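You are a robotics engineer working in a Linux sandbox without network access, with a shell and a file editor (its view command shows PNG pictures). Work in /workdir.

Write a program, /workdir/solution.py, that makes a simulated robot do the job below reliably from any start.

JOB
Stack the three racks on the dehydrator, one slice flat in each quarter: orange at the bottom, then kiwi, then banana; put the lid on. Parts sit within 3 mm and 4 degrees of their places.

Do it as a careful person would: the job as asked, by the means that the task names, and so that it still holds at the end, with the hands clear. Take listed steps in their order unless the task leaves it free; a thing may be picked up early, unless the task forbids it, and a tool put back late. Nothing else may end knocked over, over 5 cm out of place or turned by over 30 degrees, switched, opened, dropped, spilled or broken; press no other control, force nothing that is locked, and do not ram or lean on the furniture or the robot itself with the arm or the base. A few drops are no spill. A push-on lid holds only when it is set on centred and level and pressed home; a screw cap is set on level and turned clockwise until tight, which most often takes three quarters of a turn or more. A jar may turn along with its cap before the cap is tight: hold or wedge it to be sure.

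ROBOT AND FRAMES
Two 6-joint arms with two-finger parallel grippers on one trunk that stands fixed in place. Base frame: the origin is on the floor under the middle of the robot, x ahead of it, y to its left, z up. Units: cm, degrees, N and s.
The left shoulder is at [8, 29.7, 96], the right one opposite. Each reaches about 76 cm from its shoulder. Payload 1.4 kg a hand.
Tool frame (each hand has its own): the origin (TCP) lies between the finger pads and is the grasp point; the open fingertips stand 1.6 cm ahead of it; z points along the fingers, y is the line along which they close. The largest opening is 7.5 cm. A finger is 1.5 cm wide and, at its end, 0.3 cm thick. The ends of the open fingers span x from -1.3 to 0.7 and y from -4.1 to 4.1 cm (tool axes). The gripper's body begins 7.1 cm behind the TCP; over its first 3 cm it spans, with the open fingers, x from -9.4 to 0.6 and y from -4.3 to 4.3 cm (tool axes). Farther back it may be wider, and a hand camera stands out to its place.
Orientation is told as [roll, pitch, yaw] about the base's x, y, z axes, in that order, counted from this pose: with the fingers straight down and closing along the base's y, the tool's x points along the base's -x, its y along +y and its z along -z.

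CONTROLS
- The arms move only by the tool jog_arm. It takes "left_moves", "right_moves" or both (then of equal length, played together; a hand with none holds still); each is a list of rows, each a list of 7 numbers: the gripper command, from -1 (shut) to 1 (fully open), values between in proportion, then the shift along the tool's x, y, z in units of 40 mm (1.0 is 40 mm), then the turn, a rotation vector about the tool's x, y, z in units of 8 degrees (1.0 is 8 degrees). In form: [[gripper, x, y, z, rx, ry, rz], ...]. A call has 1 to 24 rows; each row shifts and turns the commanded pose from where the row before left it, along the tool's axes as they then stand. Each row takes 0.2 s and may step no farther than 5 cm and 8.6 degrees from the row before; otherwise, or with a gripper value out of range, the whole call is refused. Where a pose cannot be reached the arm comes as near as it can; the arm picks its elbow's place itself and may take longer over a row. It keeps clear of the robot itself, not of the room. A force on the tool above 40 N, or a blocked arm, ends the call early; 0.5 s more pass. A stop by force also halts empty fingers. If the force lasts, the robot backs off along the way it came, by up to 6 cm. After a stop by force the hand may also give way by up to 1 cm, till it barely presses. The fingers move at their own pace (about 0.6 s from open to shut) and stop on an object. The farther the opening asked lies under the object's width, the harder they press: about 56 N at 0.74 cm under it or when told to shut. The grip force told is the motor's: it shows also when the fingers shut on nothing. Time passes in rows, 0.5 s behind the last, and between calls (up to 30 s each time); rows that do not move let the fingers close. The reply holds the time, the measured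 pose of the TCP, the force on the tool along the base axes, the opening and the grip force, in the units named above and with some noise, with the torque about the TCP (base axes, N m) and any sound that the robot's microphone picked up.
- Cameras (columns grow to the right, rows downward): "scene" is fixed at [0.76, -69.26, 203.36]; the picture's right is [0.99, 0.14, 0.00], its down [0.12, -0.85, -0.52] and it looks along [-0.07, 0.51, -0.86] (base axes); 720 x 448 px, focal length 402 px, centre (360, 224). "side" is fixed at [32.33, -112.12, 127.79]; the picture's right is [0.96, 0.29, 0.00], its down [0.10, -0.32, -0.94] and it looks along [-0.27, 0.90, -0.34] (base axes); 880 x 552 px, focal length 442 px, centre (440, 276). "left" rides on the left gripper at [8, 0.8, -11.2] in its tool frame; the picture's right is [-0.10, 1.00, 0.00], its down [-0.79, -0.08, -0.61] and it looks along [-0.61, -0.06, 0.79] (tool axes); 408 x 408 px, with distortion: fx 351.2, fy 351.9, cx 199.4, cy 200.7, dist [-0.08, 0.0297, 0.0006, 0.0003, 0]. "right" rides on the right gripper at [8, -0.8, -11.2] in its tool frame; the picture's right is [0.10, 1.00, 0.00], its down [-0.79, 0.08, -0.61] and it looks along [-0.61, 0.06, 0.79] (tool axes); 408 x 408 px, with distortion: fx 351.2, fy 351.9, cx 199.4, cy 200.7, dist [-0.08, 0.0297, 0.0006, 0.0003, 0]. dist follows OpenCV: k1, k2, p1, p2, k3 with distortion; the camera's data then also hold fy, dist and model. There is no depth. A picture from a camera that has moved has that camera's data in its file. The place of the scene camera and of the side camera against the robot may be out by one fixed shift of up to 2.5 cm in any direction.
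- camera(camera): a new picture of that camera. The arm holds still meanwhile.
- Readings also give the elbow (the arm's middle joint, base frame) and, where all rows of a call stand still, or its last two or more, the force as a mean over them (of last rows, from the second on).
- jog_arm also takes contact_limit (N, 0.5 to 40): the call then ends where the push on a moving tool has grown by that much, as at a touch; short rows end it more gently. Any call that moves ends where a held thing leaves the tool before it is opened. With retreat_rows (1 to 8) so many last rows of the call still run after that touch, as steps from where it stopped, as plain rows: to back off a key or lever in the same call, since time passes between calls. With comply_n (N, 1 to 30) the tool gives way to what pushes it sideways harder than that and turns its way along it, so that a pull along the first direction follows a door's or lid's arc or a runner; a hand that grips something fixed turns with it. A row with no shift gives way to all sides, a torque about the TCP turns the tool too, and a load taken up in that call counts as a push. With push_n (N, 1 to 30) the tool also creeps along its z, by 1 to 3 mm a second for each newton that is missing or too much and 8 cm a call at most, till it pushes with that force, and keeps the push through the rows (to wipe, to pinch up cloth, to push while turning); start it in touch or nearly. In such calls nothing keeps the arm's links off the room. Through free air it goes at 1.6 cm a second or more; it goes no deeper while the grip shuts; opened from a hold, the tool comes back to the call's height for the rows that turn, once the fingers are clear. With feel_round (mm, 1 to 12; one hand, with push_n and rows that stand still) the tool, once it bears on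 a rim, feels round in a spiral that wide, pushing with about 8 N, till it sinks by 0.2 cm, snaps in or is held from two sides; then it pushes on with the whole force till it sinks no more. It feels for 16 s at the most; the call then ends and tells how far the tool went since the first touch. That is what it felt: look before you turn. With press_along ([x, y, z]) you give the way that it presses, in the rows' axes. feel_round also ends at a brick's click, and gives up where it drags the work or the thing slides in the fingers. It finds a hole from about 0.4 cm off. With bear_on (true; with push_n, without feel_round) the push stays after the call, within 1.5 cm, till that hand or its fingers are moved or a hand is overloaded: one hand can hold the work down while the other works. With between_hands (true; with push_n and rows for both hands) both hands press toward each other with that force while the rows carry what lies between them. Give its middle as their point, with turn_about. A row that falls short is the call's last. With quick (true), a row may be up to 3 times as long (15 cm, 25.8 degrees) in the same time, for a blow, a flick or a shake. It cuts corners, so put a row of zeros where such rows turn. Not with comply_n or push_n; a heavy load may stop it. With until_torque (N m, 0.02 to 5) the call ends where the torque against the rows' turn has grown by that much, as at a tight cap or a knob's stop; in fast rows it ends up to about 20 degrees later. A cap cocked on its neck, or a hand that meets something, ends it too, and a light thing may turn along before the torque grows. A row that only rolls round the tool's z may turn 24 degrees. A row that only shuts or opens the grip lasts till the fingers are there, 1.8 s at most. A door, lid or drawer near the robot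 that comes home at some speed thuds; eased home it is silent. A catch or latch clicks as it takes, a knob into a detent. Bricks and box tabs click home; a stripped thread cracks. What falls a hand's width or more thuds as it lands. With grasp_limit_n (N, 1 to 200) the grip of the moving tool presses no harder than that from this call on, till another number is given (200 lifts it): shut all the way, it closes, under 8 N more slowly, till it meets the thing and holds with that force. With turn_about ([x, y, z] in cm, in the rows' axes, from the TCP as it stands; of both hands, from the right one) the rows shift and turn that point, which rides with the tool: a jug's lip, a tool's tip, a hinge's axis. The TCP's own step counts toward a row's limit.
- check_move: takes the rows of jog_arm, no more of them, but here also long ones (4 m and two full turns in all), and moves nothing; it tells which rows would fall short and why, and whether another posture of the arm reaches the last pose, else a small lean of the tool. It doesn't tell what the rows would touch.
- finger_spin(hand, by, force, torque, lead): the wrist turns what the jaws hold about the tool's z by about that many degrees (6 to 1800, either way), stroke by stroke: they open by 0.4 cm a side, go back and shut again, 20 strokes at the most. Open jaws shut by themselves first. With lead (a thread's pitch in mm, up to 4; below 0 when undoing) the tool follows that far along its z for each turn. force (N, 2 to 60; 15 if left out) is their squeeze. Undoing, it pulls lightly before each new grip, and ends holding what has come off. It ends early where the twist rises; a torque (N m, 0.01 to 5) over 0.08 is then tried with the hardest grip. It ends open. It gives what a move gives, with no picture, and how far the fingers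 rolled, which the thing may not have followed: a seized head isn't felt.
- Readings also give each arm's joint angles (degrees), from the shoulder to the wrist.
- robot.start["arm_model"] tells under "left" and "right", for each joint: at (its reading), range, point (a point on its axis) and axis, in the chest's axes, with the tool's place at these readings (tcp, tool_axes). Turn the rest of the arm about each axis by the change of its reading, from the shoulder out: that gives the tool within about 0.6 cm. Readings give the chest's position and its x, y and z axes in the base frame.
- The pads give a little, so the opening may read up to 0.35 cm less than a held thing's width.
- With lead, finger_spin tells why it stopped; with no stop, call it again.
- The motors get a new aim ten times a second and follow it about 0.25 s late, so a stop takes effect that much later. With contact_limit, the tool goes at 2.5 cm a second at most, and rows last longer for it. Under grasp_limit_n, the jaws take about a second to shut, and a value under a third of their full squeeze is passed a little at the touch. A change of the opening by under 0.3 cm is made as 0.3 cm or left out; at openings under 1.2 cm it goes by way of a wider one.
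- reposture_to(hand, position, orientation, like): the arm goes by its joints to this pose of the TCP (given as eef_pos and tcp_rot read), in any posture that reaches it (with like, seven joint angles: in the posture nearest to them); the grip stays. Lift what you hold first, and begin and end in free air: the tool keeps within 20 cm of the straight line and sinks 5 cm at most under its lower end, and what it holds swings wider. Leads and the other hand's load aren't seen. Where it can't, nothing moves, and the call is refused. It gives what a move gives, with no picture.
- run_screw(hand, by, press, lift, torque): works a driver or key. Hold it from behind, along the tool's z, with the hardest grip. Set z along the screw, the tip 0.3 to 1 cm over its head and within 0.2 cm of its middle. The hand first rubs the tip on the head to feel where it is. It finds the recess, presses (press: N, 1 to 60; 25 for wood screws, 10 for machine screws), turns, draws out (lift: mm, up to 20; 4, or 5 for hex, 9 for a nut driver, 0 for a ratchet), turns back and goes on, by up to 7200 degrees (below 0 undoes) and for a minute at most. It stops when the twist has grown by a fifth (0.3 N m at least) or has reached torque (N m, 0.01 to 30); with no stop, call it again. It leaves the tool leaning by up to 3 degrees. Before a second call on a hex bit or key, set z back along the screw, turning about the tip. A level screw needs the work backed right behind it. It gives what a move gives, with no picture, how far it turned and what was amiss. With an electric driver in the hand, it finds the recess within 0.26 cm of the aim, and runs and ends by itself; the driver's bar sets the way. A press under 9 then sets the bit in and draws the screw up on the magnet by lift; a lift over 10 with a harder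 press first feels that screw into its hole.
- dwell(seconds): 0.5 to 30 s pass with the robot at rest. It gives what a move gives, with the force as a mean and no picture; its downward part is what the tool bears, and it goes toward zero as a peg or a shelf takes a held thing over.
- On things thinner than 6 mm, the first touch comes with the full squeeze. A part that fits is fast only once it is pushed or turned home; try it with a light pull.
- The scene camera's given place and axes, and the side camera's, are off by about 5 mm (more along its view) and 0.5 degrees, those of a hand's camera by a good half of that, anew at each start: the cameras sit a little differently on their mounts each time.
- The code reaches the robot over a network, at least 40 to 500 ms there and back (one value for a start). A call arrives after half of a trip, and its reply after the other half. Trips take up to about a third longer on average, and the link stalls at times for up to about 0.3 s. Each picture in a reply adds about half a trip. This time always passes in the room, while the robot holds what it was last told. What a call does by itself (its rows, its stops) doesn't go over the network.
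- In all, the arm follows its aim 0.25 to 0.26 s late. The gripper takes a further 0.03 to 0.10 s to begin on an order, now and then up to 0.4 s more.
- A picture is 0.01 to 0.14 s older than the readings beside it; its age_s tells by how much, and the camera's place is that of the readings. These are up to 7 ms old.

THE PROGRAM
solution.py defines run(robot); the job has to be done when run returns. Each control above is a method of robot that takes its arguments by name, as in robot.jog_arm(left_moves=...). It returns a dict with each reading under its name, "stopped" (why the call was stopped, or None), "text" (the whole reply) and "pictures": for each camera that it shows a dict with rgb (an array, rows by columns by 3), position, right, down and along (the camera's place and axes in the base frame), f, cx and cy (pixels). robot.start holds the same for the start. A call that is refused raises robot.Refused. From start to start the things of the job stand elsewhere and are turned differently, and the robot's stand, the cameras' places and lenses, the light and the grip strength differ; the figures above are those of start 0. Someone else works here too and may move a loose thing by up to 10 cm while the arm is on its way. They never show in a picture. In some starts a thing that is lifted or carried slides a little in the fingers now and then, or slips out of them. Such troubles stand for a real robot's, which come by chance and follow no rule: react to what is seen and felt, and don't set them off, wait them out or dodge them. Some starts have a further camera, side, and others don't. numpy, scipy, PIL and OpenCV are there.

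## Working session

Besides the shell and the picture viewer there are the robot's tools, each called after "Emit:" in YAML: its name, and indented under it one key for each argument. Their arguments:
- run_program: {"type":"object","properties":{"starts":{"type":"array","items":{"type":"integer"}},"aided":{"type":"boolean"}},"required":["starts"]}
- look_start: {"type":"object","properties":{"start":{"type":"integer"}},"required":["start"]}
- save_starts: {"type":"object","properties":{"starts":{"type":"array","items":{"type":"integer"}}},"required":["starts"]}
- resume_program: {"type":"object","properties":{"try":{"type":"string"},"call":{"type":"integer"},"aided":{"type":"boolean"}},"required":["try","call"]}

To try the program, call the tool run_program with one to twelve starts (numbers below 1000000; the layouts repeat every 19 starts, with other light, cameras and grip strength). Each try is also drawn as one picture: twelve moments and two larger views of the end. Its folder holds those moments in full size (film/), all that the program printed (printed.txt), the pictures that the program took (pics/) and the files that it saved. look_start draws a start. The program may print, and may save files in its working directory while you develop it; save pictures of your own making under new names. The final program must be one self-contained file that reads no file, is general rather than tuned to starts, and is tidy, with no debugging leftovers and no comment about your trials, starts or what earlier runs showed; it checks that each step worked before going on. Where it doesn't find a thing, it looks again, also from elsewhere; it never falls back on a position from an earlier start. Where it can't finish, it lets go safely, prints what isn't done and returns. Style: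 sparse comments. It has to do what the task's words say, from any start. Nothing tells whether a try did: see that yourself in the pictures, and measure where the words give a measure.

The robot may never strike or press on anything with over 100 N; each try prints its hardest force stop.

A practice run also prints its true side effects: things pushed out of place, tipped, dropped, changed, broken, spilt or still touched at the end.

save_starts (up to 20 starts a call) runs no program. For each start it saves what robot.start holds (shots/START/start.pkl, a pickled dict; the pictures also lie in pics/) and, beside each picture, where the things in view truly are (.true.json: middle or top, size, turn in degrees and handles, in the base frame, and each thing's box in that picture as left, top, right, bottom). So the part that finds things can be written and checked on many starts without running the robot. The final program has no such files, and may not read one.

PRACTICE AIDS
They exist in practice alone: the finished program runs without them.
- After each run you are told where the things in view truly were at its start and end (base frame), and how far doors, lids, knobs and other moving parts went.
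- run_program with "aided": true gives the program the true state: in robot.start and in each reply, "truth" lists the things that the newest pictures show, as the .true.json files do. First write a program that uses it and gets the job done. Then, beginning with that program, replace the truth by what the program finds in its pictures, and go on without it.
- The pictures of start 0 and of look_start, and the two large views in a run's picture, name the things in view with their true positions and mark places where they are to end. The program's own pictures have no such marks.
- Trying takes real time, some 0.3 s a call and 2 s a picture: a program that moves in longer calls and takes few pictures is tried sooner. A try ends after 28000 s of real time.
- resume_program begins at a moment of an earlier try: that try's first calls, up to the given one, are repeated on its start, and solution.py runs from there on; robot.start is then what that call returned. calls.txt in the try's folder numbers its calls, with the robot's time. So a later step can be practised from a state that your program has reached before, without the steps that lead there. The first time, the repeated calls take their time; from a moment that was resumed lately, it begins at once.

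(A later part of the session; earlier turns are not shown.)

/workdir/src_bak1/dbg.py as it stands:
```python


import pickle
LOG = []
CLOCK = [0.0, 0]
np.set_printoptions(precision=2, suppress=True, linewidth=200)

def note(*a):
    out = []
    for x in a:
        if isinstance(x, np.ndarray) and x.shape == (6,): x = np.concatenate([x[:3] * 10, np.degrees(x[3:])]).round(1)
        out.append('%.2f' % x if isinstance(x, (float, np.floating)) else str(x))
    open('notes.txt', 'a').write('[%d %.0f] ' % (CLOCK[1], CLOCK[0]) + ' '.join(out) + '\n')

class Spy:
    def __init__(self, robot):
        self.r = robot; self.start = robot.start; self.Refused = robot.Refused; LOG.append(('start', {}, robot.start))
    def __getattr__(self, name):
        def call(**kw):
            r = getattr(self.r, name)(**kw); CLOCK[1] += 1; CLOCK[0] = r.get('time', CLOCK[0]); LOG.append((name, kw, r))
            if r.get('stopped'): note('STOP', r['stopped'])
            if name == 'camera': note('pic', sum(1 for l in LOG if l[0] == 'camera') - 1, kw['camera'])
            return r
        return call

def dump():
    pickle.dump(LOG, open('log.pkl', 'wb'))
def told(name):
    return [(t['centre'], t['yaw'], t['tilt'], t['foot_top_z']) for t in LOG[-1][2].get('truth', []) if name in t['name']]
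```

```bash
cd /workdir && cat src/plan.py src/parts.py src/find.py
```

```text
# ---------------------------------------------------------------- choosing how to hold a part

LEANS = np.arange(0, 58, 4)
YAWS = np.arange(0, 360, 10)
RELEASE, CLAW = 0.6, 1.3
NO_LOAD = np.zeros((0, 3))

Move = collections.namedtuple("Move", "merit arm part target yaw lean")
Pull = collections.namedtuple("Pull", "merit arm part start end")


def grasp_on(kind, frame, yaw, lean):
    return frame @ grasp_pose(kind.hold * UP, yaw, lean)


def merit(room, arm, tool, gap, rise):
    """How well a hand can work at a pose and rise from it; minus infinity where it cannot."""
    aside = abs(wrap(heading(tool[:3, 1]) - 90 - heading(tool[:3, 3] - arm.kin.foot)))
    if aside > 75 or arm.kin.margin(tool) < -3:
        return -math.inf
    margin = min(arm.margin(tool), arm.margin(shifted(tool, rise * UP)))
    clear = room.clearance(arm, tool, gap, NO_LOAD) if margin > 0.3 else 0
    return 0.25 * min(margin, 4) + 3 * min(clear, 1.0) - aside / 100 if clear > 0.2 else -math.inf


def best(moves):
    return max((move for move in moves if move), key=lambda move: move.merit, default=None)


class Target:
    """Where a part is to go, told from the thing that will bear it."""

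    def __init__(self, kind, support, local, exact=True):
        self.kind, self.support, self.local, self.exact = kind, support, local, exact
        self.hover = Rack.top + 1.2 if isinstance(kind, Fruit) else 2.4
        self.opening = kind.width + (RELEASE if isinstance(kind, Fruit) else kind.spare)

    @property
    def frame(self):
        return self.support.frame @ self.local

    @property
    def centre(self):
        return self.frame[:3, 3]

    def place(self):
        return Place(self.kind, self.frame, self.support.height + self.local[2, 3])


class Planner:
    """Rates the ways to take parts to targets while nothing moves."""

    def __init__(self, table):
        self.table = table
        self.merits = functools.lru_cache(maxsize=None)(self.merits)

    def merits(self, arm, where, without):
        kind, room = where.kind, self.table.room(without)
        gap, rise = (where.opening, where.hover) if isinstance(where, Target) else (kind.width + kind.spare, 1.5)
        return np.array([[merit(room, arm, grasp_on(kind, where.frame, yaw, lean), gap, rise) for yaw in YAWS] for lean in LEANS])

    def is_free(self, target, part):
        points = apply(target.frame, shell(part.kind) + UP * (0.3 if isinstance(part.kind, Fruit) else 1.0))
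        return self.table.room(part).distances(points).min() > 0.2

    def move(self, part, target):
        """The best grasp, by either hand, that serves both to pick a part up and to put it down."""
        round_part, moves = isinstance(part.kind, Fruit), []
        fold = 1 if round_part else len(YAWS) // 4
        cost = abs(LEANS - 12) / 30 + (np.where(LEANS > 42, math.inf, np.maximum(LEANS - 28, 0) / 10) if target.exact else 0)
        for arm in self.table.arms if self.is_free(target, part) else ():
            picks = self.merits(arm, part, part if round_part else None)
            if np.isfinite(picks).any():
                puts = self.merits(arm, target, part if apart(part.centre, target.centre) < 25 - 15 * round_part else None)
                puts = np.tile(puts.reshape(len(LEANS), -1, fold).max(axis=1), len(YAWS) // fold)
                total = picks + puts - cost[:, None]
                row, column = np.unravel_index(total.argmax(), total.shape)
                moves.append(Move(total[row, column], arm, part, target, YAWS[column], LEANS[row]))
        return best(move for move in moves if np.isfinite(move.merit))

    def relay(self, part, stops, targets):
        """The first leg of the best way to any of the targets by way of a stop."""
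        moves = []
        for stop in stops:
            first = self.move(part, stop)
            rested = stop.place()
            second = first and best(self.move(rested, target) for target in targets)
            if second:
                moves.append(first._replace(merit=min(first.merit + 2, second.merit)))
        return best(moves)

    @staticmethod
    def hooks(arm, part, way):
        """Where fingertips can draw a part along: worth, point, lean and the idle travel."""
        if part.kind is Rack:
            wall = 8.6 / np.abs(way @ part.frame[:3, :2]).max()
            for lean, inside, depth in itertools.product((28, 36, 44, 50, 55), (1.4, 2, 2.6, 3.2, 3.8), (1.2, 2.0)):
                idle = inside - (depth - 0.3) * math.tan(math.radians(lean))
                yield depth - lean / 30 - idle, part.centre + (wall - inside) * way + (Rack.top - depth) * UP, lean, idle
        else:
            # Past some 44 degrees of lean the pads no longer touch the lid, only the smooth fingers do.
            for lean, inside in itertools.product((28, 33, 37, 40, 43, 47, 51), (0.8, 1.3, 2)):
                points = apply(part.frame, square_marks(HALF - inside, 0, 1, span=7, count=7)[:, :3])
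                yield inside - (lean / 38) ** 6, min(points, key=lambda point: apart(point, arm.kin.foot)), lean, 0

    def pull(self, part):
        """The best way to draw a part closer, a rack by its near wall, the lid by its top."""
        arm, pulls = self.table.nearer_arm(part.centre), []
        room, others = self.table.room(), self.table.room(part)
        toward = heading(arm.kin.foot - part.centre)
        lengths = np.arange(0.5, np.clip(apart(arm.kin.foot, part.centre) - (56 if part.kind is Rack else 62), 6, 18), 0.5)
        for aside in range(-40, 41, 10):
            way = turn(toward + aside)[:, 0]
            underside = apply(part.frame, shell(part.kind)) + 0.9 * UP
            length = np.cumprod([others.distances(underside + length * way).min() > 0.3 for length in lengths]).sum() / 2
            for worth, point, lean, idle in self.hooks(arm, part, way) if length >= 1 else ():
                yaw, gain = heading(point - arm.kin.foot), length * math.cos(math.radians(aside))
                start = grasp_pose(point, yaw, lean)
                end = grasp_pose(point + (length + idle) * way, yaw, lean if part.kind is Rack else max(lean - 1.5 * gain, 28))
                worth += gain / 2 + min(merit(room, arm, start, CLAW, 2), merit(others, arm, end, CLAW, 0))
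                pulls.append(Pull(worth, arm, part, start, end))
        return best(pull for pull in pulls if np.isfinite(pull.merit))


# ---------------------------------------------------------------- the parts and how each is measured

HALF = 9.0


def block(half_x, half_y, top, x=0.0, y=0.0, radius=0.0, floor=False):
    """An upright solid with a rounded rectangle for its outline. The fingertips may come close to a floor."""
    return [x, y, half_x, half_y, radius, top, floor]


def fence(half_x, half_y, thickness, top):
    t = thickness / 2
    return [solid for s in (-1, 1) for solid in (block(t, half_y, top, x=s * (half_x - t)),
                                                  block(half_x, t, top, y=s * (half_y - t)))]


def hue(rgb):
    logs = np.log(rgb + 0.01)
    return logs[..., :2] - logs[..., 1:]


def tone(rgb):
    rgb = np.maximum(rgb, 0)
    return np.concatenate([hue(rgb), 0.5 * np.log(rgb[..., 1:2] + 0.01)], axis=-1)


def in_sight(points, eye, walls=None, post=None):
    """Which floor points neither a square wall (half, height) nor a central post (radius, height) hides."""
    flat = points[:, :2]
    run = (eye[:2] - flat) / max(eye[2], 0.1)
    seen = np.ones(len(points), bool)
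    if walls:
        seen &= np.abs(flat + run * walls[1]).max(axis=1) < walls[0]
    if post:
        for height in np.linspace(0, post[1], 9):
            seen &= np.linalg.norm(flat + run * height, axis=1) > post[0]
    return seen


class Base:
    """Its origin is the middle of the dark plate."""

    name, origin, top, period, pattern = "dehydrator", 7.33, 1.17, 90, 8.8
    solids = [block(HALF, HALF, 0, floor=True), *fence(HALF, HALF, 0.4, top)]

    @staticmethod
    def shade(x, y):
        return np.where(np.maximum(abs(x), abs(y)) < 7.5, 0.3, 1.0)

    @staticmethod
    def marks(eye, rings, outline=False):
        rows = [marks(circle(1.4 + 0.762 * k, 0, 12 + 3 * k), circle(1, 0, 12 + 3 * k), LINE, 0.37) for k in range(rings)]
        rows = np.vstack(rows + outline * [square_marks(7.5, 0, 1)])
        return rows[in_sight(rows, eye, walls=(8.55, 1.17))]

    @staticmethod
    def lock(view, local):
        """Moves a pose on to the middle of the rings, and to the distance that their size tells."""
        grid, grain = view.grain(local, np.arange(-80, 81) * 0.1, 4)
        best = -math.inf, local
        for scale in np.geomspace(0.62, 1.6, 25):
            out = np.linalg.norm(grid[28:-28, 28:-28], axis=-1) / scale
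            score = correlate(grain, -np.cos(2 * math.pi * (out - 1.4) / 0.762) * (abs(out - 2.16) < 1.14)) / scale ** 2
            if score.max() > best[0]:
                best = score.max(), pose(local[:3, :3], apply(local, grid.reshape(-1, 3)[score.argmax()]) / scale)
        return best[1]

    @classmethod
    def measure(cls, view, guess):
        fit = Fit(view, cls.lock(view, inv(view.frame) @ guess), 3, 6)
        for count in (2, 3, 4, 6, 8):
            fit.refine(cls.marks(fit.eye, count), 5, limit=0.3)
        edge = np.array([square_marks(half, 0, 1, span=7)[:, :3] for half in (7.3, 7.7)])
        yaws = np.arange(-15, 15.1, 0.5)
        yaw = yaws[view.darkness(np.array([apply(fit.local @ pose(turn(yaw)), edge) for yaw in yaws])).argmax()]
        fit = Fit(view, fit.local @ pose(turn(yaw)), 3, 6)
        for reach in (4, 2, 1.5):
            fit.refine(cls.marks(fit.eye, 8, outline=True), reach, limit=0.3)
        return fit if fit.share > 0.7 and fit.count > 80 else None

    @staticmethod
    def cast(fit):
        """The colour of white in this picture, judged by the slate-grey plate."""
        plate = np.vstack([circle(radius, 0, 30) for radius in np.arange(0.5, 7, 0.15)])
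        colour = fit.view.colours(apply(fit.frame, plate)).mean(axis=0) / [0.975, 1, 1.067]
        return (colour / colour[1]).astype(np.float32)


class Rack:
    """Its origin is the middle of the top of the floor."""

    name, origin, top, period, pattern = "rack", 0.4, 3.6, 90, 6.8
    post, pitch = (1.3, 2.65), 0.7
    width, spare, ease, squeeze, hold = 2.6, 2.9, 0.6, 30, 0.6
    quarters = square_grid([-4.38, 4.38])
    lattice = square_grid(np.arange(-10.5, 11) * pitch)
    solids = [block(HALF, HALF, 0, floor=True), *fence(HALF, HALF, 0.4, top), *fence(HALF, HALF, 0.9, 0.6),
              block(HALF, 0.13, 0.4), block(0.13, HALF, 0.4), block(0, 0, post[1], radius=post[0])]

    @staticmethod
    def shade(x, y):
        return np.where((np.hypot(x, y) < 1.5) | (np.minimum(abs(x), abs(y)) < 0.25), 0.6, 1.0)

    @classmethod
    def holes(cls, eye):
        points = cls.lattice
        seen = in_sight(points, eye, walls=(7.8, 0.7), post=(1.6, 3.0))
        run = (eye[:2] - points[:, :2]) / max(eye[2], 0.1)
        for height in (0, 0.25, 0.5):
            seen &= np.abs(points[:, :2] + run * height).min(axis=1) > 0.33
        return points[seen]

    @staticmethod
    def marks(holes):
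        return np.vstack([marks(holes, across, LINE, 0.33) for across in np.eye(3)[:2]])

    @classmethod
    def lock(cls, view, local):
        """Moves a pose on to the lattice of holes where that shows best; its origin then lies in that patch."""
        grid, grain = view.grain(local, np.arange(-56, 57) * cls.pitch / 4, 2)
        best = -1, local
        for yaw in range(-9, 10, 3):
            angles = np.moveaxis(grid @ turn(yaw), -1, 0)[:2] * 2 * math.pi / cls.pitch
            waves = np.array([smooth(grain * np.cos(a), 7) + 1j * smooth(grain * np.sin(a), 7) for a in angles])
            strength = abs(waves).min(axis=0)
            i, j = np.unravel_index(strength.argmax(), strength.shape)
            if strength[i, j] > best[0]:
                crossing = np.angle(waves[:, i, j]) + 2 * math.pi * np.round(angles[:, i, j] / (2 * math.pi))
                best = strength[i, j], local @ pose(turn(yaw)) @ pose(None, [*crossing * cls.pitch / (2 * math.pi), 0])
        return best

    @classmethod
    def centred(cls, view, local):
        """Shifts a pose by whole holes to where the ribs, the hub and the frame show best."""
        shifts = square_grid(np.arange(-11, 12) * cls.pitch)

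        def contrast(dark, beside):
            return view.darkness(apply(local, shifts[:, None, None] + np.stack([dark, *beside])))

        ribs = fourfold(marks([[k * cls.pitch, 0, 0.2] for k in range(3, 12)], [0.0, 1.0, 0.0]))
        score = contrast(ribs[:, :3], [ribs[:, :3] * [1, 1, 0] + side * cls.pitch * ribs[:, 3:6] for side in (-1, 1)])
        ring = circle(1, 0, 36)
        ring[:, 2] = np.where(ring @ inv(local)[:3, 3] < 0, cls.post[1], 0)
        score += contrast(ring, [ring * [radius, radius, 1] for radius in (1.45, 1.6, 1.75, 1.9)])
        edge = square_marks(8.1, 0.6, 1, span=7, count=41)
        score += contrast(edge[:, :3] - edge[:, 3:6] / 4, [edge[:, :3] + edge[:, 3:6] / 4]) / 4
        return score.max(), local @ pose(None, shifts[score.argmax()])

    @classmethod
    def measure(cls, view, guess):
        strength, local = cls.lock(view, inv(view.frame) @ guess)
        if strength < 0.008:
            return None
        fit = Fit(view, local, 1, 4)
        for radius in (1.8, 2.6, 3.6, 5, 7):
            fit.refine(cls.marks(cls.lattice[np.linalg.norm(cls.lattice, axis=1) < radius]), 5, limit=0.3)
        likeness, local = cls.centred(view, fit.local)
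        fit = Fit(view, local, 1, 4)
        for reach in (4, 3, 2):
            fit.refine(cls.marks(cls.holes(fit.eye)), reach, limit=0.3)
        fit.lead = strength, likeness
        return fit if likeness > 8 and fit.share > 0.6 and fit.count > 60 else None


class Lid:
    """Its origin is the middle of the top of the plate."""

    name, origin, top, period, pattern = "lid", 1.45, 0.0, 30, 7.5
    post, inner, outer = (1.46, 2.4), 3.18, 6.65
    width, spare, ease, squeeze, hold = 2.92, 2.6, 0.6, 30, 0.8
    solids = [block(HALF, HALF, 0, floor=True), block(0, 0, post[1], radius=post[0])]

    @classmethod
    def shade(cls, x, y):
        out = np.hypot(x, y)
        aside = out * np.radians(abs(wrap(np.degrees(np.arctan2(y, x)), 30)))
        return np.select([out < 1.5, (out > cls.inner) & (out < cls.outer) & (aside < 0.16)], [0.7, 0.5], 1.0)

    @classmethod
    def marks(cls, eye):
        rows = []
        for out in circle(1, 0, 12):
            rows.append(marks(np.outer(np.linspace(cls.inner + 0.4, cls.outer - 0.4, 6), out), np.cross(UP, out), LINE, 0.3))
            rows += [marks(out * cls.inner, -out, EDGE), marks(out * cls.outer, out, EDGE)]
        rows = np.vstack(rows)
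        return rows[in_sight(rows, eye, post=(1.9, 2.6))]

    @classmethod
    def measure(cls, view, guess):
        fit = Fit(view, inv(view.frame) @ guess, 1.5, 4)
        for reach in (14, 8, 5, 3, 2):
            fit.refine(cls.marks(fit.eye), reach, limit=0.9, faint=0.08)
        if fit.share < 0.7 or fit.count < 30:
            return None

        def outline(degrees):
            bands = np.array([square_marks(half, 0, 1, span=8, count=33)[:, :3] for half in (8.5, 10.2)])
            spots = view.pixels(apply(fit.local @ pose(turn(degrees)), bands))
            inside, outside = tone(view.sample(view.rgb, spots) / 255)
            steps = (outside - inside)[view.sample(view.free, spots).all(axis=0)]
            return np.linalg.norm(steps.sum(axis=0)) / (len(steps) + 10)

        fit.lead = [outline(d) for d in (0, 30, -30)]
        return fit.turned(max((0, 30, -30), key=outline))


class Tray:
    """Its origin lies on the table under its middle."""

    name, floor = "tray", 0.5

    def __init__(self, half_x, half_y):
        self.half = np.array([half_x, half_y])
        self.solids = [block(half_x, half_y, self.floor, floor=True), *fence(half_x, half_y, 0.9, 1.1)]

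    @staticmethod
    def colour(rgb):
        red, green = np.moveaxis(hue(rgb), -1, 0)
        return (red < -0.09) & (green < -0.05)


class Fruit:
    """A kind of slice. Its origin is the middle of the upper face."""

    spare = 1.1

    def __init__(self, name, radius, thickness, ease, squeeze, hue, leeway, flesh=None):
        self.name, self.radius, self.origin, self.flesh = name, radius, thickness, flesh
        self.width, self.ease, self.squeeze, self.hold = 2 * radius, ease, squeeze, 0.5 - thickness
        self.hue, self.leeway = np.array(hue), np.array(leeway)
        self.solids = [block(0, 0, 0, radius=radius)]

    def marks(self, eye, gap):
        """The edge of the flesh inside the peel, or else the outline of the whole slice."""
        out = circle(1, 0, 48)
        rim = out * [1, gap / self.width, 1]
        if self.flesh:
            return marks(self.flesh[0] * rim, -out)
        return marks(self.radius * rim - np.outer(out @ eye > self.radius, self.origin * UP), -out, BORDER)

    def measure(self, view, guess, gap=None):
        """With a gap, the slice is held: squashed along its y, and free to swing about it."""
        tinted = copy.copy(view)
        if self.flesh:
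            tinted.rgb = np.maximum(view.rgb @ np.float32(self.flesh[1]), 0)[..., None].repeat(3, axis=2)
        else:
            tinted.rgb = 100 + tone(smooth(view.rgb, 0.7) / 255 + 0.06) * np.float32([100, 100, 30])
        fit = Fit(tinted, inv(view.frame) @ guess, [1, 1, 0.4], [0.5, 4 if gap else 0.5, 0.5])
        for reach, limit in ((14, 0.7), (8, 0.4), (5, 0.25), (4, 0.2)):
            fit.refine(self.marks(fit.eye, gap or self.width), reach, limit=limit, faint=0.03, uneven=0.03 * self.radius)
        return fit if fit.share > 0.65 and fit.count >= 16 else None


ORANGE = Fruit("orange", 2.75, 1.1, 0.42, 1.5, (0.27, 0.55), (0.18, 0.25), flesh=(2.57, (0, 1, 0)))
KIWI = Fruit("kiwi", 2.3, 1.1, 0.32, 1.0, (-0.22, 0.85), (0.15, 0.42), flesh=(2.19, (-0.6, 1.6, -0.8)))
BANANA = Fruit("banana", 1.65, 1.3, 0.35, 1.0, (0.03, 0.18), (0.12, 0.2))
FRUITS = (ORANGE, KIWI, BANANA)


# ---------------------------------------------------------------- searching a picture

CELL = 0.25


def detail(gray, known):
    """Log brightness without the finest grain and the slow shading."""
    logs = np.log(gray + 0.03) * known
    fine, broad = (smooth(logs, cm / CELL) / (smooth(known, cm / CELL) + 1e-3) for cm in (0.28, 1.5))
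    return ((fine - broad) * known).astype(np.float32)


class Overhead:
    """A picture redrawn from above, on the level square round a point."""

    def __init__(self, view, centre, half):
        count = 2 * round(half / CELL)
        self.corner = np.asarray(centre, float) - np.array([1, 1, 0]) * (count - 1) * CELL / 2
        steps = (np.arange(2 * count) - 0.5) * CELL / 2
        points = self.corner + np.stack(np.broadcast_arrays(steps[:, None], steps, 0.0), axis=-1)
        pixels = view.pixels(apply(inv(view.frame), points))
        rays = view.frame[:3, 3] - points
        shown = view.sample(view.free, pixels) * (rays[..., 2] > 0.2 * np.linalg.norm(rays, axis=-1))

        def halve(image):
            return cv2.resize(image.astype(np.float32), (count, count), interpolation=cv2.INTER_AREA)

        self.rgb = halve(view.sample(view.rgb, pixels)) / 255
        self.known = (halve(shown) > 0.9).astype(np.float32)

    def peaks(self, score, least, apart):
        tops = (score > least) & (score == ndimage.maximum_filter(score, 2 * round(apart / CELL) + 1))
        cells = sorted(map(tuple, np.argwhere(tops)), key=lambda cell: -score[cell])
        return [(cell, self.corner + np.array([*cell, 0]) * CELL) for cell in cells]


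@functools.lru_cache(maxsize=None)
def templates(kind):
    steps = np.arange(-48, 49) * CELL
    fine = (steps[:, None] + np.array([-1, 0, 1]) * CELL / 3).ravel()
    grid = np.stack(np.broadcast_arrays(fine[:, None], fine, 0.0), axis=-1)
    yaws, shapes, areas = np.arange(0, kind.period, kind.period / 18 if kind.period > 30 else 2.5), [], []
    for yaw in yaws:
        x, y, _ = np.moveaxis(grid @ turn(yaw), -1, 0)
        gray, area = (cv2.resize(image.astype(np.float32), (97, 97), interpolation=cv2.INTER_AREA)
                      for image in (kind.shade(x, y), np.maximum(abs(x), abs(y)) < kind.pattern))
        shapes.append(detail(gray, area))
        areas.append(area)
    return yaws, shapes, np.mean(areas, axis=0), np.mean(np.square(shapes), axis=0)


def spot(kind, view, centre, half, least=0.3):
    """Rough poses of the parts of one kind within `half` of a point at their height, the likeliest first."""
    above = Overhead(view, centre, half + HALF)
    yaws, shapes, area, power = templates(kind)
    image = detail(above.rgb.mean(axis=2), above.known)
    matches = np.array([correlate(image, shape) for shape in shapes])
    shown = correlate(above.known, power) / power.sum()
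    energy = correlate(image ** 2 + 4e-4 * above.known, area)
    score = matches.max(axis=0) / np.sqrt(np.maximum(energy * power.sum(), 1e-3)) * (shown > 0.4)
    return [(score[cell], pose(turn(yaws[matches[:, cell[0], cell[1]].argmax()]), point))
            for cell, point in above.peaks(score, least, 6) if np.abs(point - centre).max() <= half]


def spot_slices(fruit, view, centre, half):
    """Rough middles of discs of a fruit's size and colour that stand out all round, the likeliest first."""
    above = Overhead(view, centre, half + 4)
    steps = np.arange(-16, 17) * CELL
    out, bearing = np.hypot(steps[:, None], steps), np.degrees(np.arctan2(steps, steps[:, None]))

    def mean(mask):
        share = correlate(above.known, mask / mask.sum())
        return correlate(above.rgb * above.known[..., None], mask / mask.sum()) / (share[..., None] + 1e-4), share

    inside, shown = mean(out < 0.9 * fruit.radius)
    face, steps_out = tone(inside), []
    for sector in range(0, 360, 45):
        wedge = abs(wrap(bearing - sector)) < 22.5
        (near, _), (far, share) = (mean(wedge & (abs(out - fruit.radius - by) < 0.3)) for by in (-0.5, 0.4))
        step = np.linalg.norm(tone(far) - face, axis=-1) - np.linalg.norm(tone(near) - face, axis=-1)
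        steps_out.append(np.where(share > 0.5, 0.5 * np.tanh(2 * step), 0.02))
    off = np.linalg.norm((face[..., :2] - fruit.hue) / fruit.leeway, axis=-1)
    score = np.sort(steps_out, axis=0)[1:6].mean(axis=0) * np.clip(1.5 - off, 0, 1) * (shown > 0.7)
    return [(score[cell], pose(None, point)) for cell, point in above.peaks(score, 0.08, fruit.radius)
            if np.abs(point - centre).max() <= half]
```

```bash
cd /workdir && cat src/kin.py src/see.py src/models.py src/dbg.py
```

```text
import collections
import copy
import functools
import itertools
import math

import cv2
import numpy as np
from scipy import ndimage, optimize
from scipy.spatial.transform import Rotation

UP = np.array([0.0, 0.0, 1.0])
FINGERS_DOWN = np.diag([-1.0, 1.0, -1.0])


# ---------------------------------------------------------------- geometry

def rot(vector):
    return cv2.Rodrigues(np.asarray(vector, float).reshape(3, 1))[0]


def rotvec(matrix):
    return Rotation.from_matrix(matrix).as_rotvec()


def turn(degrees):
    return rot(UP * math.radians(degrees))


def pose(rotation=None, position=(0, 0, 0)):
    out = np.eye(4)
    if rotation is not None:
        out[:3, :3] = rotation
    out[:3, 3] = position
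    return out


def inv(frame):
    return pose(frame[:3, :3].T, -frame[:3, :3].T @ frame[:3, 3])


def apply(frame, points):
    return np.asarray(points, float) @ frame[:3, :3].T + frame[:3, 3]


def shifted(frame, by):
    return pose(frame[:3, :3], frame[:3, 3] + np.asarray(by, float))


def wrap(angle, period=360.0):
    return (angle + period / 2) % period - period / 2


def heading(vector):
    return math.degrees(math.atan2(vector[1], vector[0]))


def apart(a, b):
    return math.hypot(a[0] - b[0], a[1] - b[1])


def tilt(frame):
    return math.degrees(math.acos(min(frame[2, 2], 1.0)))


def levelled(frame):
    return pose(turn(heading(frame[:3, 0])), frame[:3, 3])


def on_ray(eye, point, height):
    """Where the ray from an eye through a point has that height."""
    return eye + (point - eye) * (height - eye[2]) / (point[2] - eye[2])


def tool_pose(position, yaw, lean):
    """Fingers leaning from straight down toward the heading `yaw`, closing level."""
    return pose(turn(yaw) @ rot([0, -math.radians(lean), 0]) @ FINGERS_DOWN, position)


def between(a, b, share):
    spin = rotvec(a[:3, :3].T @ b[:3, :3])
    return pose(a[:3, :3] @ rot(spin * share), a[:3, 3] + share * (b[:3, 3] - a[:3, 3]))


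def distance(a, b):
    """Centimetres and degrees between two poses."""
    angle = np.linalg.norm(rotvec(a[:3, :3].T @ b[:3, :3]))
    return float(np.linalg.norm(a[:3, 3] - b[:3, 3])), math.degrees(angle)


class Kinematics:
    """Closed-form model of one arm: a swivel, three parallel joints and a two-axis wrist."""

    JOINTS = [0, 1, 3, 4, 5, 6]

    def __init__(self, model, chest):
        def column(name):
            return np.array([model[name][j] for j in self.JOINTS], float)

        self.at, self.range = column("at"), column("range")
        self.points = apply(chest, column("point"))
        axes = column("axis") @ chest[:3, :3].T
        self.axes = axes / np.linalg.norm(axes, axis=1, keepdims=True)
        tool = Rotation.from_matrix(np.array(model["tool_axes"]).T).as_matrix()
        self.home = chest @ pose(tool, model["tcp"])
        self.foot = self.points[0]
        self.wrist = apply(inv(self.home), self._wrist_centre())
        self.shoulder_out = np.linalg.norm((self.points[1] - self.foot)[:2])
        self.upper, self.fore = np.linalg.norm(np.diff(self.points[1:4], axis=0), axis=1)
        self.link = np.linalg.norm(self._wrist_centre() - self.points[3])
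        self.signs = np.sign([self.axes[0][2], 1, 1, 1, 1, 1])
        self.zero = self._angles(self.home)[0]
        for j in range(1, 6):
            nudged = self._angles(self.forward(self.at + np.eye(6)[j]))[0]
            self.signs[j] = np.sign(wrap(nudged[j] - self.zero[j]))

    def _wrist_centre(self):
        return self.points[4] + self.axes[4] * ((self.points[5] - self.points[4]) @ self.axes[4])

    def frames(self, joints):
        out, frame = [], np.eye(4)
        for point, axis, angle in zip(self.points, self.axes, np.radians(joints - self.at)):
            spin = rot(axis * angle)
            frame = frame @ pose(spin, point - spin @ point)
            out.append(frame)
        return out

    def forward(self, joints):
        return self.frames(joints)[-1] @ self.home

    def _angles(self, tool):
        centre = apply(tool, self.wrist)
        swivel = heading(centre - self.foot)
        local = turn(-swivel) @ tool[:3, :3]
        along = local[:, 2]
        side = math.asin(np.clip(along[1], -1, 1))
        pitch = math.atan2(along[0], -along[2])
        radial = np.array([math.cos(pitch), 0, math.sin(pitch)])
        roll = math.atan2(radial @ local[:, 1], -radial @ local[:, 0])
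        out = np.linalg.norm((centre - self.foot)[:2]) - self.shoulder_out - self.link * math.sin(pitch)
        up = centre[2] - self.points[1][2] + self.link * math.cos(pitch)
        span = math.hypot(out, up)
        cosine = (span ** 2 - self.upper ** 2 - self.fore ** 2) / (2 * self.upper * self.fore)
        bend = math.acos(np.clip(cosine, -1, 1))
        lift = math.atan2(up, out) + math.atan2(self.fore * math.sin(bend), self.upper + self.fore * math.cos(bend))
        angles = [swivel, *np.degrees([lift, bend, pitch - lift + bend, side, roll])]
        return np.array(angles), self.upper + self.fore - span

    def inverse(self, tool):
        """Joint readings for a pose, and the centimetres of reach left over."""
        angles, slack = self._angles(tool)
        return self.at + self.signs * wrap(angles - self.zero), slack

    def margin(self, tool):
        """How far a pose lies inside the workspace, in centimetres or fifths of degrees."""
        joints, slack = self.inverse(tool)
        room = np.minimum(joints - self.range[:, 0], self.range[:, 1] - joints).min()
        return min(slack, room / 5)


# ---------------------------------------------------------------- pictures

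EDGE, LINE, BORDER = 0, 1, 2


def smooth(image, spread):
    return cv2.GaussianBlur(image.astype(np.float32), (0, 0), spread, borderType=cv2.BORDER_CONSTANT)


def correlate(image, kernel):
    return cv2.filter2D(image, -1, kernel.astype(np.float32), borderType=cv2.BORDER_CONSTANT)


class View:
    """A picture with its lens, the camera's pose in the room and the pixels that show the room."""

    def __init__(self, picture, frame, cast=1):
        self.rgb = np.asarray(picture["rgb"], np.float32) / cast
        self.gray = self.rgb.mean(axis=2)
        self.focal = np.array([picture["f"], picture.get("fy", picture["f"])], float)
        self.centre = np.array([picture["cx"], picture["cy"]], float)
        self.dist = np.array(picture.get("dist", np.zeros(5)), float)
        self.frame = frame
        self.free = np.zeros(self.gray.shape, np.uint8)
        self.free[2:-2, 2:-2] = 1

    def pixels(self, points):
        """Pixels of points given in the camera's axes."""
        flat = np.clip(points[..., :2] / np.maximum(points[..., 2:], 0.1), -3, 3)
        x, y = flat[..., 0], flat[..., 1]
        k1, k2, p1, p2, k3 = self.dist
        r2 = x * x + y * y
        gain = 1 + r2 * (k1 + r2 * (k2 + r2 * k3))
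        bent = np.stack([x * gain + 2 * p1 * x * y + p2 * (r2 + 2 * x * x),
                         y * gain + p1 * (r2 + 2 * y * y) + 2 * p2 * x * y], axis=-1)
        return bent * self.focal + self.centre

    def sample(self, image, pixels):
        grid = pixels.reshape(len(pixels), -1, 2).astype(np.float32)
        mode = cv2.INTER_NEAREST if image.dtype == np.uint8 else cv2.INTER_LINEAR
        out = cv2.remap(image, grid[..., 0], grid[..., 1], mode)
        return out.reshape(pixels.shape[:-1] + image.shape[2:])

    def shows(self, points):
        return bool(self.sample(self.free, self.pixels(apply(inv(self.frame), points))[None]).all())

    def colours(self, points):
        """The colours of those points of the room that are in view."""
        spots = self.pixels(apply(inv(self.frame), points))[None]
        return self.sample(self.rgb, spots)[self.sample(self.free, spots) > 0]

    def darkness(self, points):
        """For each trial, how much darker its first set of points is than the sets beside it."""
        spots = self.pixels(points)
        shown, gray = self.sample(self.free, spots).all(axis=1), self.sample(self.gray, spots)
        return (np.clip((gray[:, 1:].mean(axis=1) - gray[:, 0]) / (gray.mean(axis=1) + 10), -0.3, 0.3) * shown).sum(axis=1)

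    def grain(self, local, steps, spread):
        """A grid on a part's face, and the fine changes of brightness over it."""
        grid = np.stack(np.broadcast_arrays(steps[:, None], steps, 0.0), axis=-1)
        spots = self.pixels(apply(local, grid))
        logs, shown = np.log(self.sample(self.gray, spots) + 10), self.sample(self.free, spots)
        return grid, np.clip(logs - smooth(logs * shown, spread) / (smooth(shown, spread) + 1e-3), -0.3, 0.3) * shown

    def hide(self, points, margin=3):
        """Masks the convex hull of points given in the camera's axes."""
        hull = cv2.convexHull(np.round(self.pixels(points)).astype(np.int32))
        self.free = self.free.copy()
        cv2.fillConvexPoly(self.free, hull, 0)
        cv2.polylines(self.free, [hull], True, 0, 2 * margin + 1)

    def hide_slice(self, fruit, frame):
        rims = [circle(fruit.radius + 0.15, z) for z in (0, -fruit.origin)]
        self.hide(apply(inv(self.frame) @ frame, np.vstack(rims)))


def marks(points, across, kind=EDGE, width=0.0, along=None):
    """Rows of point, direction across (to the brighter side), direction along, kind and width."""
    points = np.atleast_2d(points)
    across = np.broadcast_to(across, points.shape)
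    along = np.cross(UP, across) if along is None else np.broadcast_to(along, points.shape)
    return np.column_stack([points, across, along, np.full(len(points), kind), np.full(len(points), width)])


def fourfold(rows):
    spins = [turn(90 * k).T for k in range(4)]
    return np.vstack([np.column_stack([rows[:, :3] @ s, rows[:, 3:6] @ s, rows[:, 6:9] @ s, rows[:, 9:]])
                      for s in spins])


def square_marks(half, z, outward, kind=EDGE, span=None, count=14):
    span = half - 0.5 if span is None else span
    points = [[half, y, z] for y in np.linspace(-span, span, count)]
    return fourfold(marks(points, [outward, 0.0, 0.0], kind))


def square_grid(steps, z=0.0):
    return np.array([[x, y, z] for x in steps for y in steps])


def circle(radius, z, count=24):
    angles = np.arange(count) * 2 * math.pi / count
    return np.column_stack([radius * np.cos(angles), radius * np.sin(angles), np.full(count, z)])


def trace(view, local, rows, reach, limit=None):
    """Searches across each mark. Gives the normals, the pixels found, their contrast and what was in view."""
    points = rows[:, :3]
    here = view.pixels(apply(local, points))
    along = view.pixels(apply(local, points + 0.1 * rows[:, 6:9])) - here
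    along /= np.linalg.norm(along, axis=1, keepdims=True) + 1e-9
    normal = along[:, ::-1] * [1, -1]
    scale = 10 * np.sum(normal * (view.pixels(apply(local, points + 0.1 * rows[:, 3:6])) - here), axis=1)
    normal *= np.where(scale < 0, -1, 1)[:, None]
    scale = np.abs(scale)
    kind = rows[:, 9]
    gap = np.where(kind == LINE, np.maximum(rows[:, 10] * scale, 1.8), 1.25)
    steps = np.arange(-reach - 0.5, reach + 0.6, 0.5)
    offsets = steps[None, :, None] + gap[:, None, None] * np.array([-0.8, -0.35, 0, 0.35, 0.8])
    spots = here[:, None, None] + offsets[..., None] * normal[:, None, None]
    shown = view.sample(view.free, spots).all(axis=2)
    taps = sum(view.sample(view.rgb, spots + t * along[:, None, None]) for t in (-0.8, 0, 0.8)) / 3
    before, middle, after = taps[:, :, 0], taps[:, :, 1:-1].mean(axis=2), taps[:, :, -1]
    step = (after - before).mean(axis=2)
    dip = (after + before - 2 * middle).mean(axis=2) / 2
    change = np.sqrt(((after - before) ** 2).mean(axis=2))
    level = (after + before).mean(axis=(1, 2)) / 2 + 15
    answer = np.choose(kind.astype(int)[:, None], [step, dip, change]) / level[:, None]
    peaks = np.zeros_like(shown)
    peaks[:, 1:-1] = (answer[:, 1:-1] >= answer[:, :-2]) & (answer[:, 1:-1] > answer[:, 2:])
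    if limit is not None:
        peaks &= np.abs(steps) <= np.maximum(limit * scale, 1)[:, None]
    merit = np.where(peaks & shown, answer * np.exp(-0.4 * (steps / reach) ** 2), 0)
    best = np.clip(merit.argmax(axis=1), 1, len(steps) - 2)
    left, top, right = (answer[np.arange(len(rows)), best + k] for k in (-1, 0, 1))
    offset = steps[best] + 0.25 * np.clip((right - left) / np.maximum(2 * top - left - right, 1e-6), -1, 1)
    contrast = np.where(merit.max(axis=1) > 0, top, 0)
    visible = shown[:, len(steps) // 2] & ((kind != LINE) | (rows[:, 10] * scale > 0.9))
    return normal, here + offset[:, None] * normal, contrast * visible, visible


def nudge(frame, twist):
    return frame @ pose(rot(twist[3:]), twist[:3])


def twist_between(a, b):
    step = inv(a) @ b
    return np.concatenate([step[:3, 3], rotvec(step[:3, :3])])


class Fit:
    """The pose of a thing in a camera's axes, refined on the marks of its model."""

    def __init__(self, view, local, slack_cm=2.0, slack_deg=4.0):
        self.view, self.local, self.guess = view, local, local
        self.prior = np.diag(np.concatenate([np.full(3, slack_cm), np.radians(slack_deg) * np.ones(3)]) ** -2.0)
        self.info = np.zeros((6, 6))
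        self.share, self.count = 0.0, 0

    @property
    def eye(self):
        return inv(self.local)[:3, 3]

    @property
    def frame(self):
        return self.view.frame @ self.local

    def turned(self, degrees):
        """The same fit, told for the part turned about its upright."""
        spin = np.kron(np.eye(2), turn(degrees))
        self.local, self.info = self.local @ pose(turn(degrees)), spin.T @ self.info @ spin
        return self

    def turned_toward(self, yaw, period):
        spin = yaw - heading(self.frame[:3, 0])
        return self.turned(spin - wrap(spin, period))

    def refine(self, rows, reach, limit=None, faint=0.06, uneven=0.0):
        """Searches `reach` pixels and `limit` cm round each mark; the part may differ from its model by `uneven` cm."""
        if not len(rows):
            self.share, self.count = 0.0, 0
            return self
        normal, found, contrast, visible = trace(self.view, self.local, rows, reach, limit)
        keep = contrast > faint
        points, normal, found = rows[keep, :3], normal[keep], found[keep]
        trust = np.minimum(contrast[keep] / (2.5 * faint), 1.0)

        def misfit(local):
            return np.sum(normal * (self.view.pixels(apply(local, points)) - found), axis=1)

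        uneven *= self.view.focal[0] / self.local[2, 3]
        for spread in np.geomspace(max(reach / 2, 0.6, uneven), max(reach / 6, 0.5, uneven), 5):
            error = misfit(self.local)
            slope = np.column_stack([(misfit(nudge(self.local, d)) - error) / 1e-4 for d in np.eye(6) * 1e-4])
            weight = trust / (1 + (error / spread) ** 2) ** 2
            weight *= min(1.0, 60 / max(weight.sum(), 1)) / spread ** 2
            self.info = slope.T @ (slope * weight[:, None])
            pull = slope.T @ (weight * error) + self.prior @ twist_between(self.guess, self.local)
            self.local = nudge(self.local, -np.linalg.solve(self.info + self.prior, pull))
        self.count = int(np.sum(np.abs(misfit(self.local)) < math.hypot(0.9, uneven)))
        self.share = self.count / max(int(visible.sum()), 1)
        return self


# ---------------------------------------------------------------- the hand as its camera sees it

FINGER_BACK = np.array([[0.65, 0, 1.6], [-0.42, 0, 1.6], [-3.8, 0, -3.26]])
FINGER_FRONT = np.array([[0.65, 0.3, 1.6], [0.65, 0.74, -0.95], [0.65, 2.1, -4.1]])


def finger(points, gap, side):
    return (np.asarray(points, float) + [0, gap / 2, 0]) * [1, side, 1]


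def finger_marks(gap):
    rows = []
    for side in (-1, 1):
        for outline, outward in ((FINGER_BACK, -side), (FINGER_FRONT, side)):
            corners = finger(outline, gap, side)
            for a, b in zip(corners, corners[1:]):
                rows.append(marks(np.linspace(a, b, 10)[1:-1], [0.0, outward, 0.0], EDGE, along=b - a))
        rows.append(marks(finger([[0.65, y, 1.6] for y in (0.1, 0.15, 0.2)], gap, side), UP, EDGE, along=[0, 1, 0]))
    return np.vstack(rows)


def hide_hand(view, mount, gap, margin=3):
    to_camera = inv(mount)
    for side in (-1, 1):
        tip = [*FINGER_BACK, *FINGER_FRONT[:2]]
        root = [FINGER_BACK[2], [-6, 0, -6.3], *FINGER_FRONT[1:], [0.65, 3.1, -6.3]]
        for part in (tip, root):
            view.hide(apply(to_camera, finger(part, gap, side)), margin)
    view.hide(apply(to_camera, [[0.65, y, z] for y in (-8, 0, 8) for z in (-6.0, -9.0)]), margin)


def find_mount(pictures, mount, gap):
    """The camera's true place on the hand, from the outline of the fingers."""
    brightest = np.max([picture["rgb"] for picture in pictures], axis=0)
    view = View({**pictures[0], "rgb": brightest}, mount)
    view.rgb = np.minimum(view.rgb, 1.1 * np.percentile(view.gray[:140], 50))
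    fit = Fit(view, inv(mount), 0.6, 0.3)
    for reach in (32, 20, 10, 5, 2.5):
        fit.refine(finger_marks(gap), reach)
    return inv(fit.local), fit.share


import pickle, traceback
LOG, MEAS, THINGS = [], [], []
CLOCK = [0.0, 0, 0]
np.set_printoptions(precision=2, suppress=True, linewidth=200)

def note(*a):
    out = []
    for x in a:
        if isinstance(x, np.ndarray) and x.shape == (6,): x = np.concatenate([x[:3] * 10, np.degrees(x[3:])]).round(1)
        out.append('%.2f' % x if isinstance(x, (float, np.floating)) else str(x))
    open('notes.txt', 'a').write('[%d %.0f p%d] ' % (CLOCK[1], CLOCK[0], CLOCK[2] - 1) + ' '.join(out) + '\n')

class Spy:
    def __init__(self, robot):
        self.r = robot; self.start = robot.start; self.Refused = robot.Refused; LOG.append(('start', {}, robot.start))
    def __getattr__(self, name):
        def call(**kw):
            r = getattr(self.r, name)(**kw); CLOCK[1] += 1; CLOCK[0] = r.get('time', CLOCK[0]); kept = r
            if name == 'camera':
                p = r['pictures'][kw['camera']]; cv2.imwrite('p%d.png' % CLOCK[2], np.asarray(p['rgb'])[..., ::-1])
                kept = {**r, 'pictures': {kw['camera']: {**p, 'rgb': 'p%d.png' % CLOCK[2]}}}
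            LOG.append((name, kw, kept))
            if r.get('stopped') and 'as much as was asked' not in r['stopped']: note('STOP', r['stopped'])
            sound = [l for l in r.get('text', '').split('\n') if 'sound' in l or 'hear' in l or 'microphone' in l]
            if sound: note('SOUND', *sound)
            if name == 'camera': CLOCK[2] += 1
            return r
        return call

def dump():
    pickle.dump(LOG, open('log.pkl', 'wb')); pickle.dump(MEAS, open('meas.pkl', 'wb'))

def truth_near(frame, kind):
    name = 'base' if kind is Base else 'lid' if kind is Lid else kind.name
    ts = [t for t in LOG[-1][2].get('truth', []) if name in t['name']]
    return min(ts, key=lambda t: np.linalg.norm(np.array(t['centre']) - frame[:3, 3]), default=None)

def told_near(frame, kind):
    t = truth_near(frame, kind)
    return t and 'T%s %d t%d' % (t['centre'], t['yaw'] % 90, t['tilt'])

def check(frame, kind):
    t = truth_near(frame, kind)
    return t and 'err%s t%d' % (((frame[:3, 3] - [*t['centre'][:2], (t['foot_top_z'][0] + t['foot_top_z'][1] - t['size'][2]) / 2 + kind.origin]) * 10).round(), t['tilt'])

def true_offset(frame, kind):
    t, r = truth_near(frame, kind), truth_near(frame, Rack)
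    return t and r and ((turn(-r['yaw']) @ (np.array(t['centre']) - r['centre']))[:2], t['tilt'], round(t['foot_top_z'][0] - r['foot_top_z'][0], 1))

def spy_measure(owner, kind_of):
    inner = owner.__dict__['measure']; inner = getattr(inner, '__func__', inner)
    def measure(self, view, guess, *a, **k):
        fit = inner(self, view, guess, *a, **k)
        MEAS.append(dict(kind=self.name, pic=CLOCK[2] - 1, frame=view.frame, guess=guess, free=np.packbits(view.free), cast=getattr(view, 'arm').cast, kw=k, sig=float(view.gray[:9, :9].sum()),
                         fit=fit and (fit.frame, fit.share, fit.count, getattr(fit, 'lead', None))))
        return fit
    owner.measure = measure if owner is Fruit else classmethod(measure)
for _k in (Rack, Lid, Fruit): spy_measure(_k, None)

import io
NAMES = dict(Base=Base, Rack=Rack, Lid=Lid, Tray=Tray, Place=Place, Arm=Arm, Calibration=Calibration, Kinematics=Kinematics, Job=Job, ORANGE=ORANGE, KIWI=KIWI, BANANA=BANANA)
class Saver(pickle.Pickler):
    def persistent_id(self, o):
        if isinstance(o, Spy): return 'robot'
        return next((k for k, v in NAMES.items() if v is o), None)
class Loader(pickle.Unpickler):
    def persistent_load(self, k): return NAMES[k]
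def checkpoint(job):
    shots, job.shots = job.shots, {a: [] for a in job.arms}
    Saver(open('ck%d.pkl' % CLOCK[1], 'wb')).dump(job); job.shots = shots; note('ck')
_persist = Job.persist
def persist(self, step, *a, **k):
    def both(): checkpoint(self); return step()
    return _persist(self, both, *a, **k)
Job.persist = persist
RESUME, EXP = None, None

def run(robot):
    robot = NAMES['robot'] = Spy(robot)
    try:
        job = Loader(open(RESUME, 'rb')).load() if RESUME else Job(robot)
        try:
            if EXP: EXP(job)
            elif RESUME:
                CLOCK[1] = int(RESUME.split('ck')[-1][:-4]); job.tolerance = 0.3
                for level, fruit in enumerate(FRUITS, 1):
                    if len(job.stack) == level: job.persist(lambda: job.add(Rack), 10)
                    if len(job.stack) == level + 1: job.persist(lambda: job.fill(fruit), 20)
                job.persist(lambda: job.add(Lid), 10)
            else: job.do()
            note('DONE')
        except Trouble as t:
            note('GAVE UP', t); print('gave up', t)
        for arm in job.arms: job.park(arm)
    except Exception:
        note(traceback.format_exc()); print(traceback.format_exc()[-300:])
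    finally:
        dump()
```

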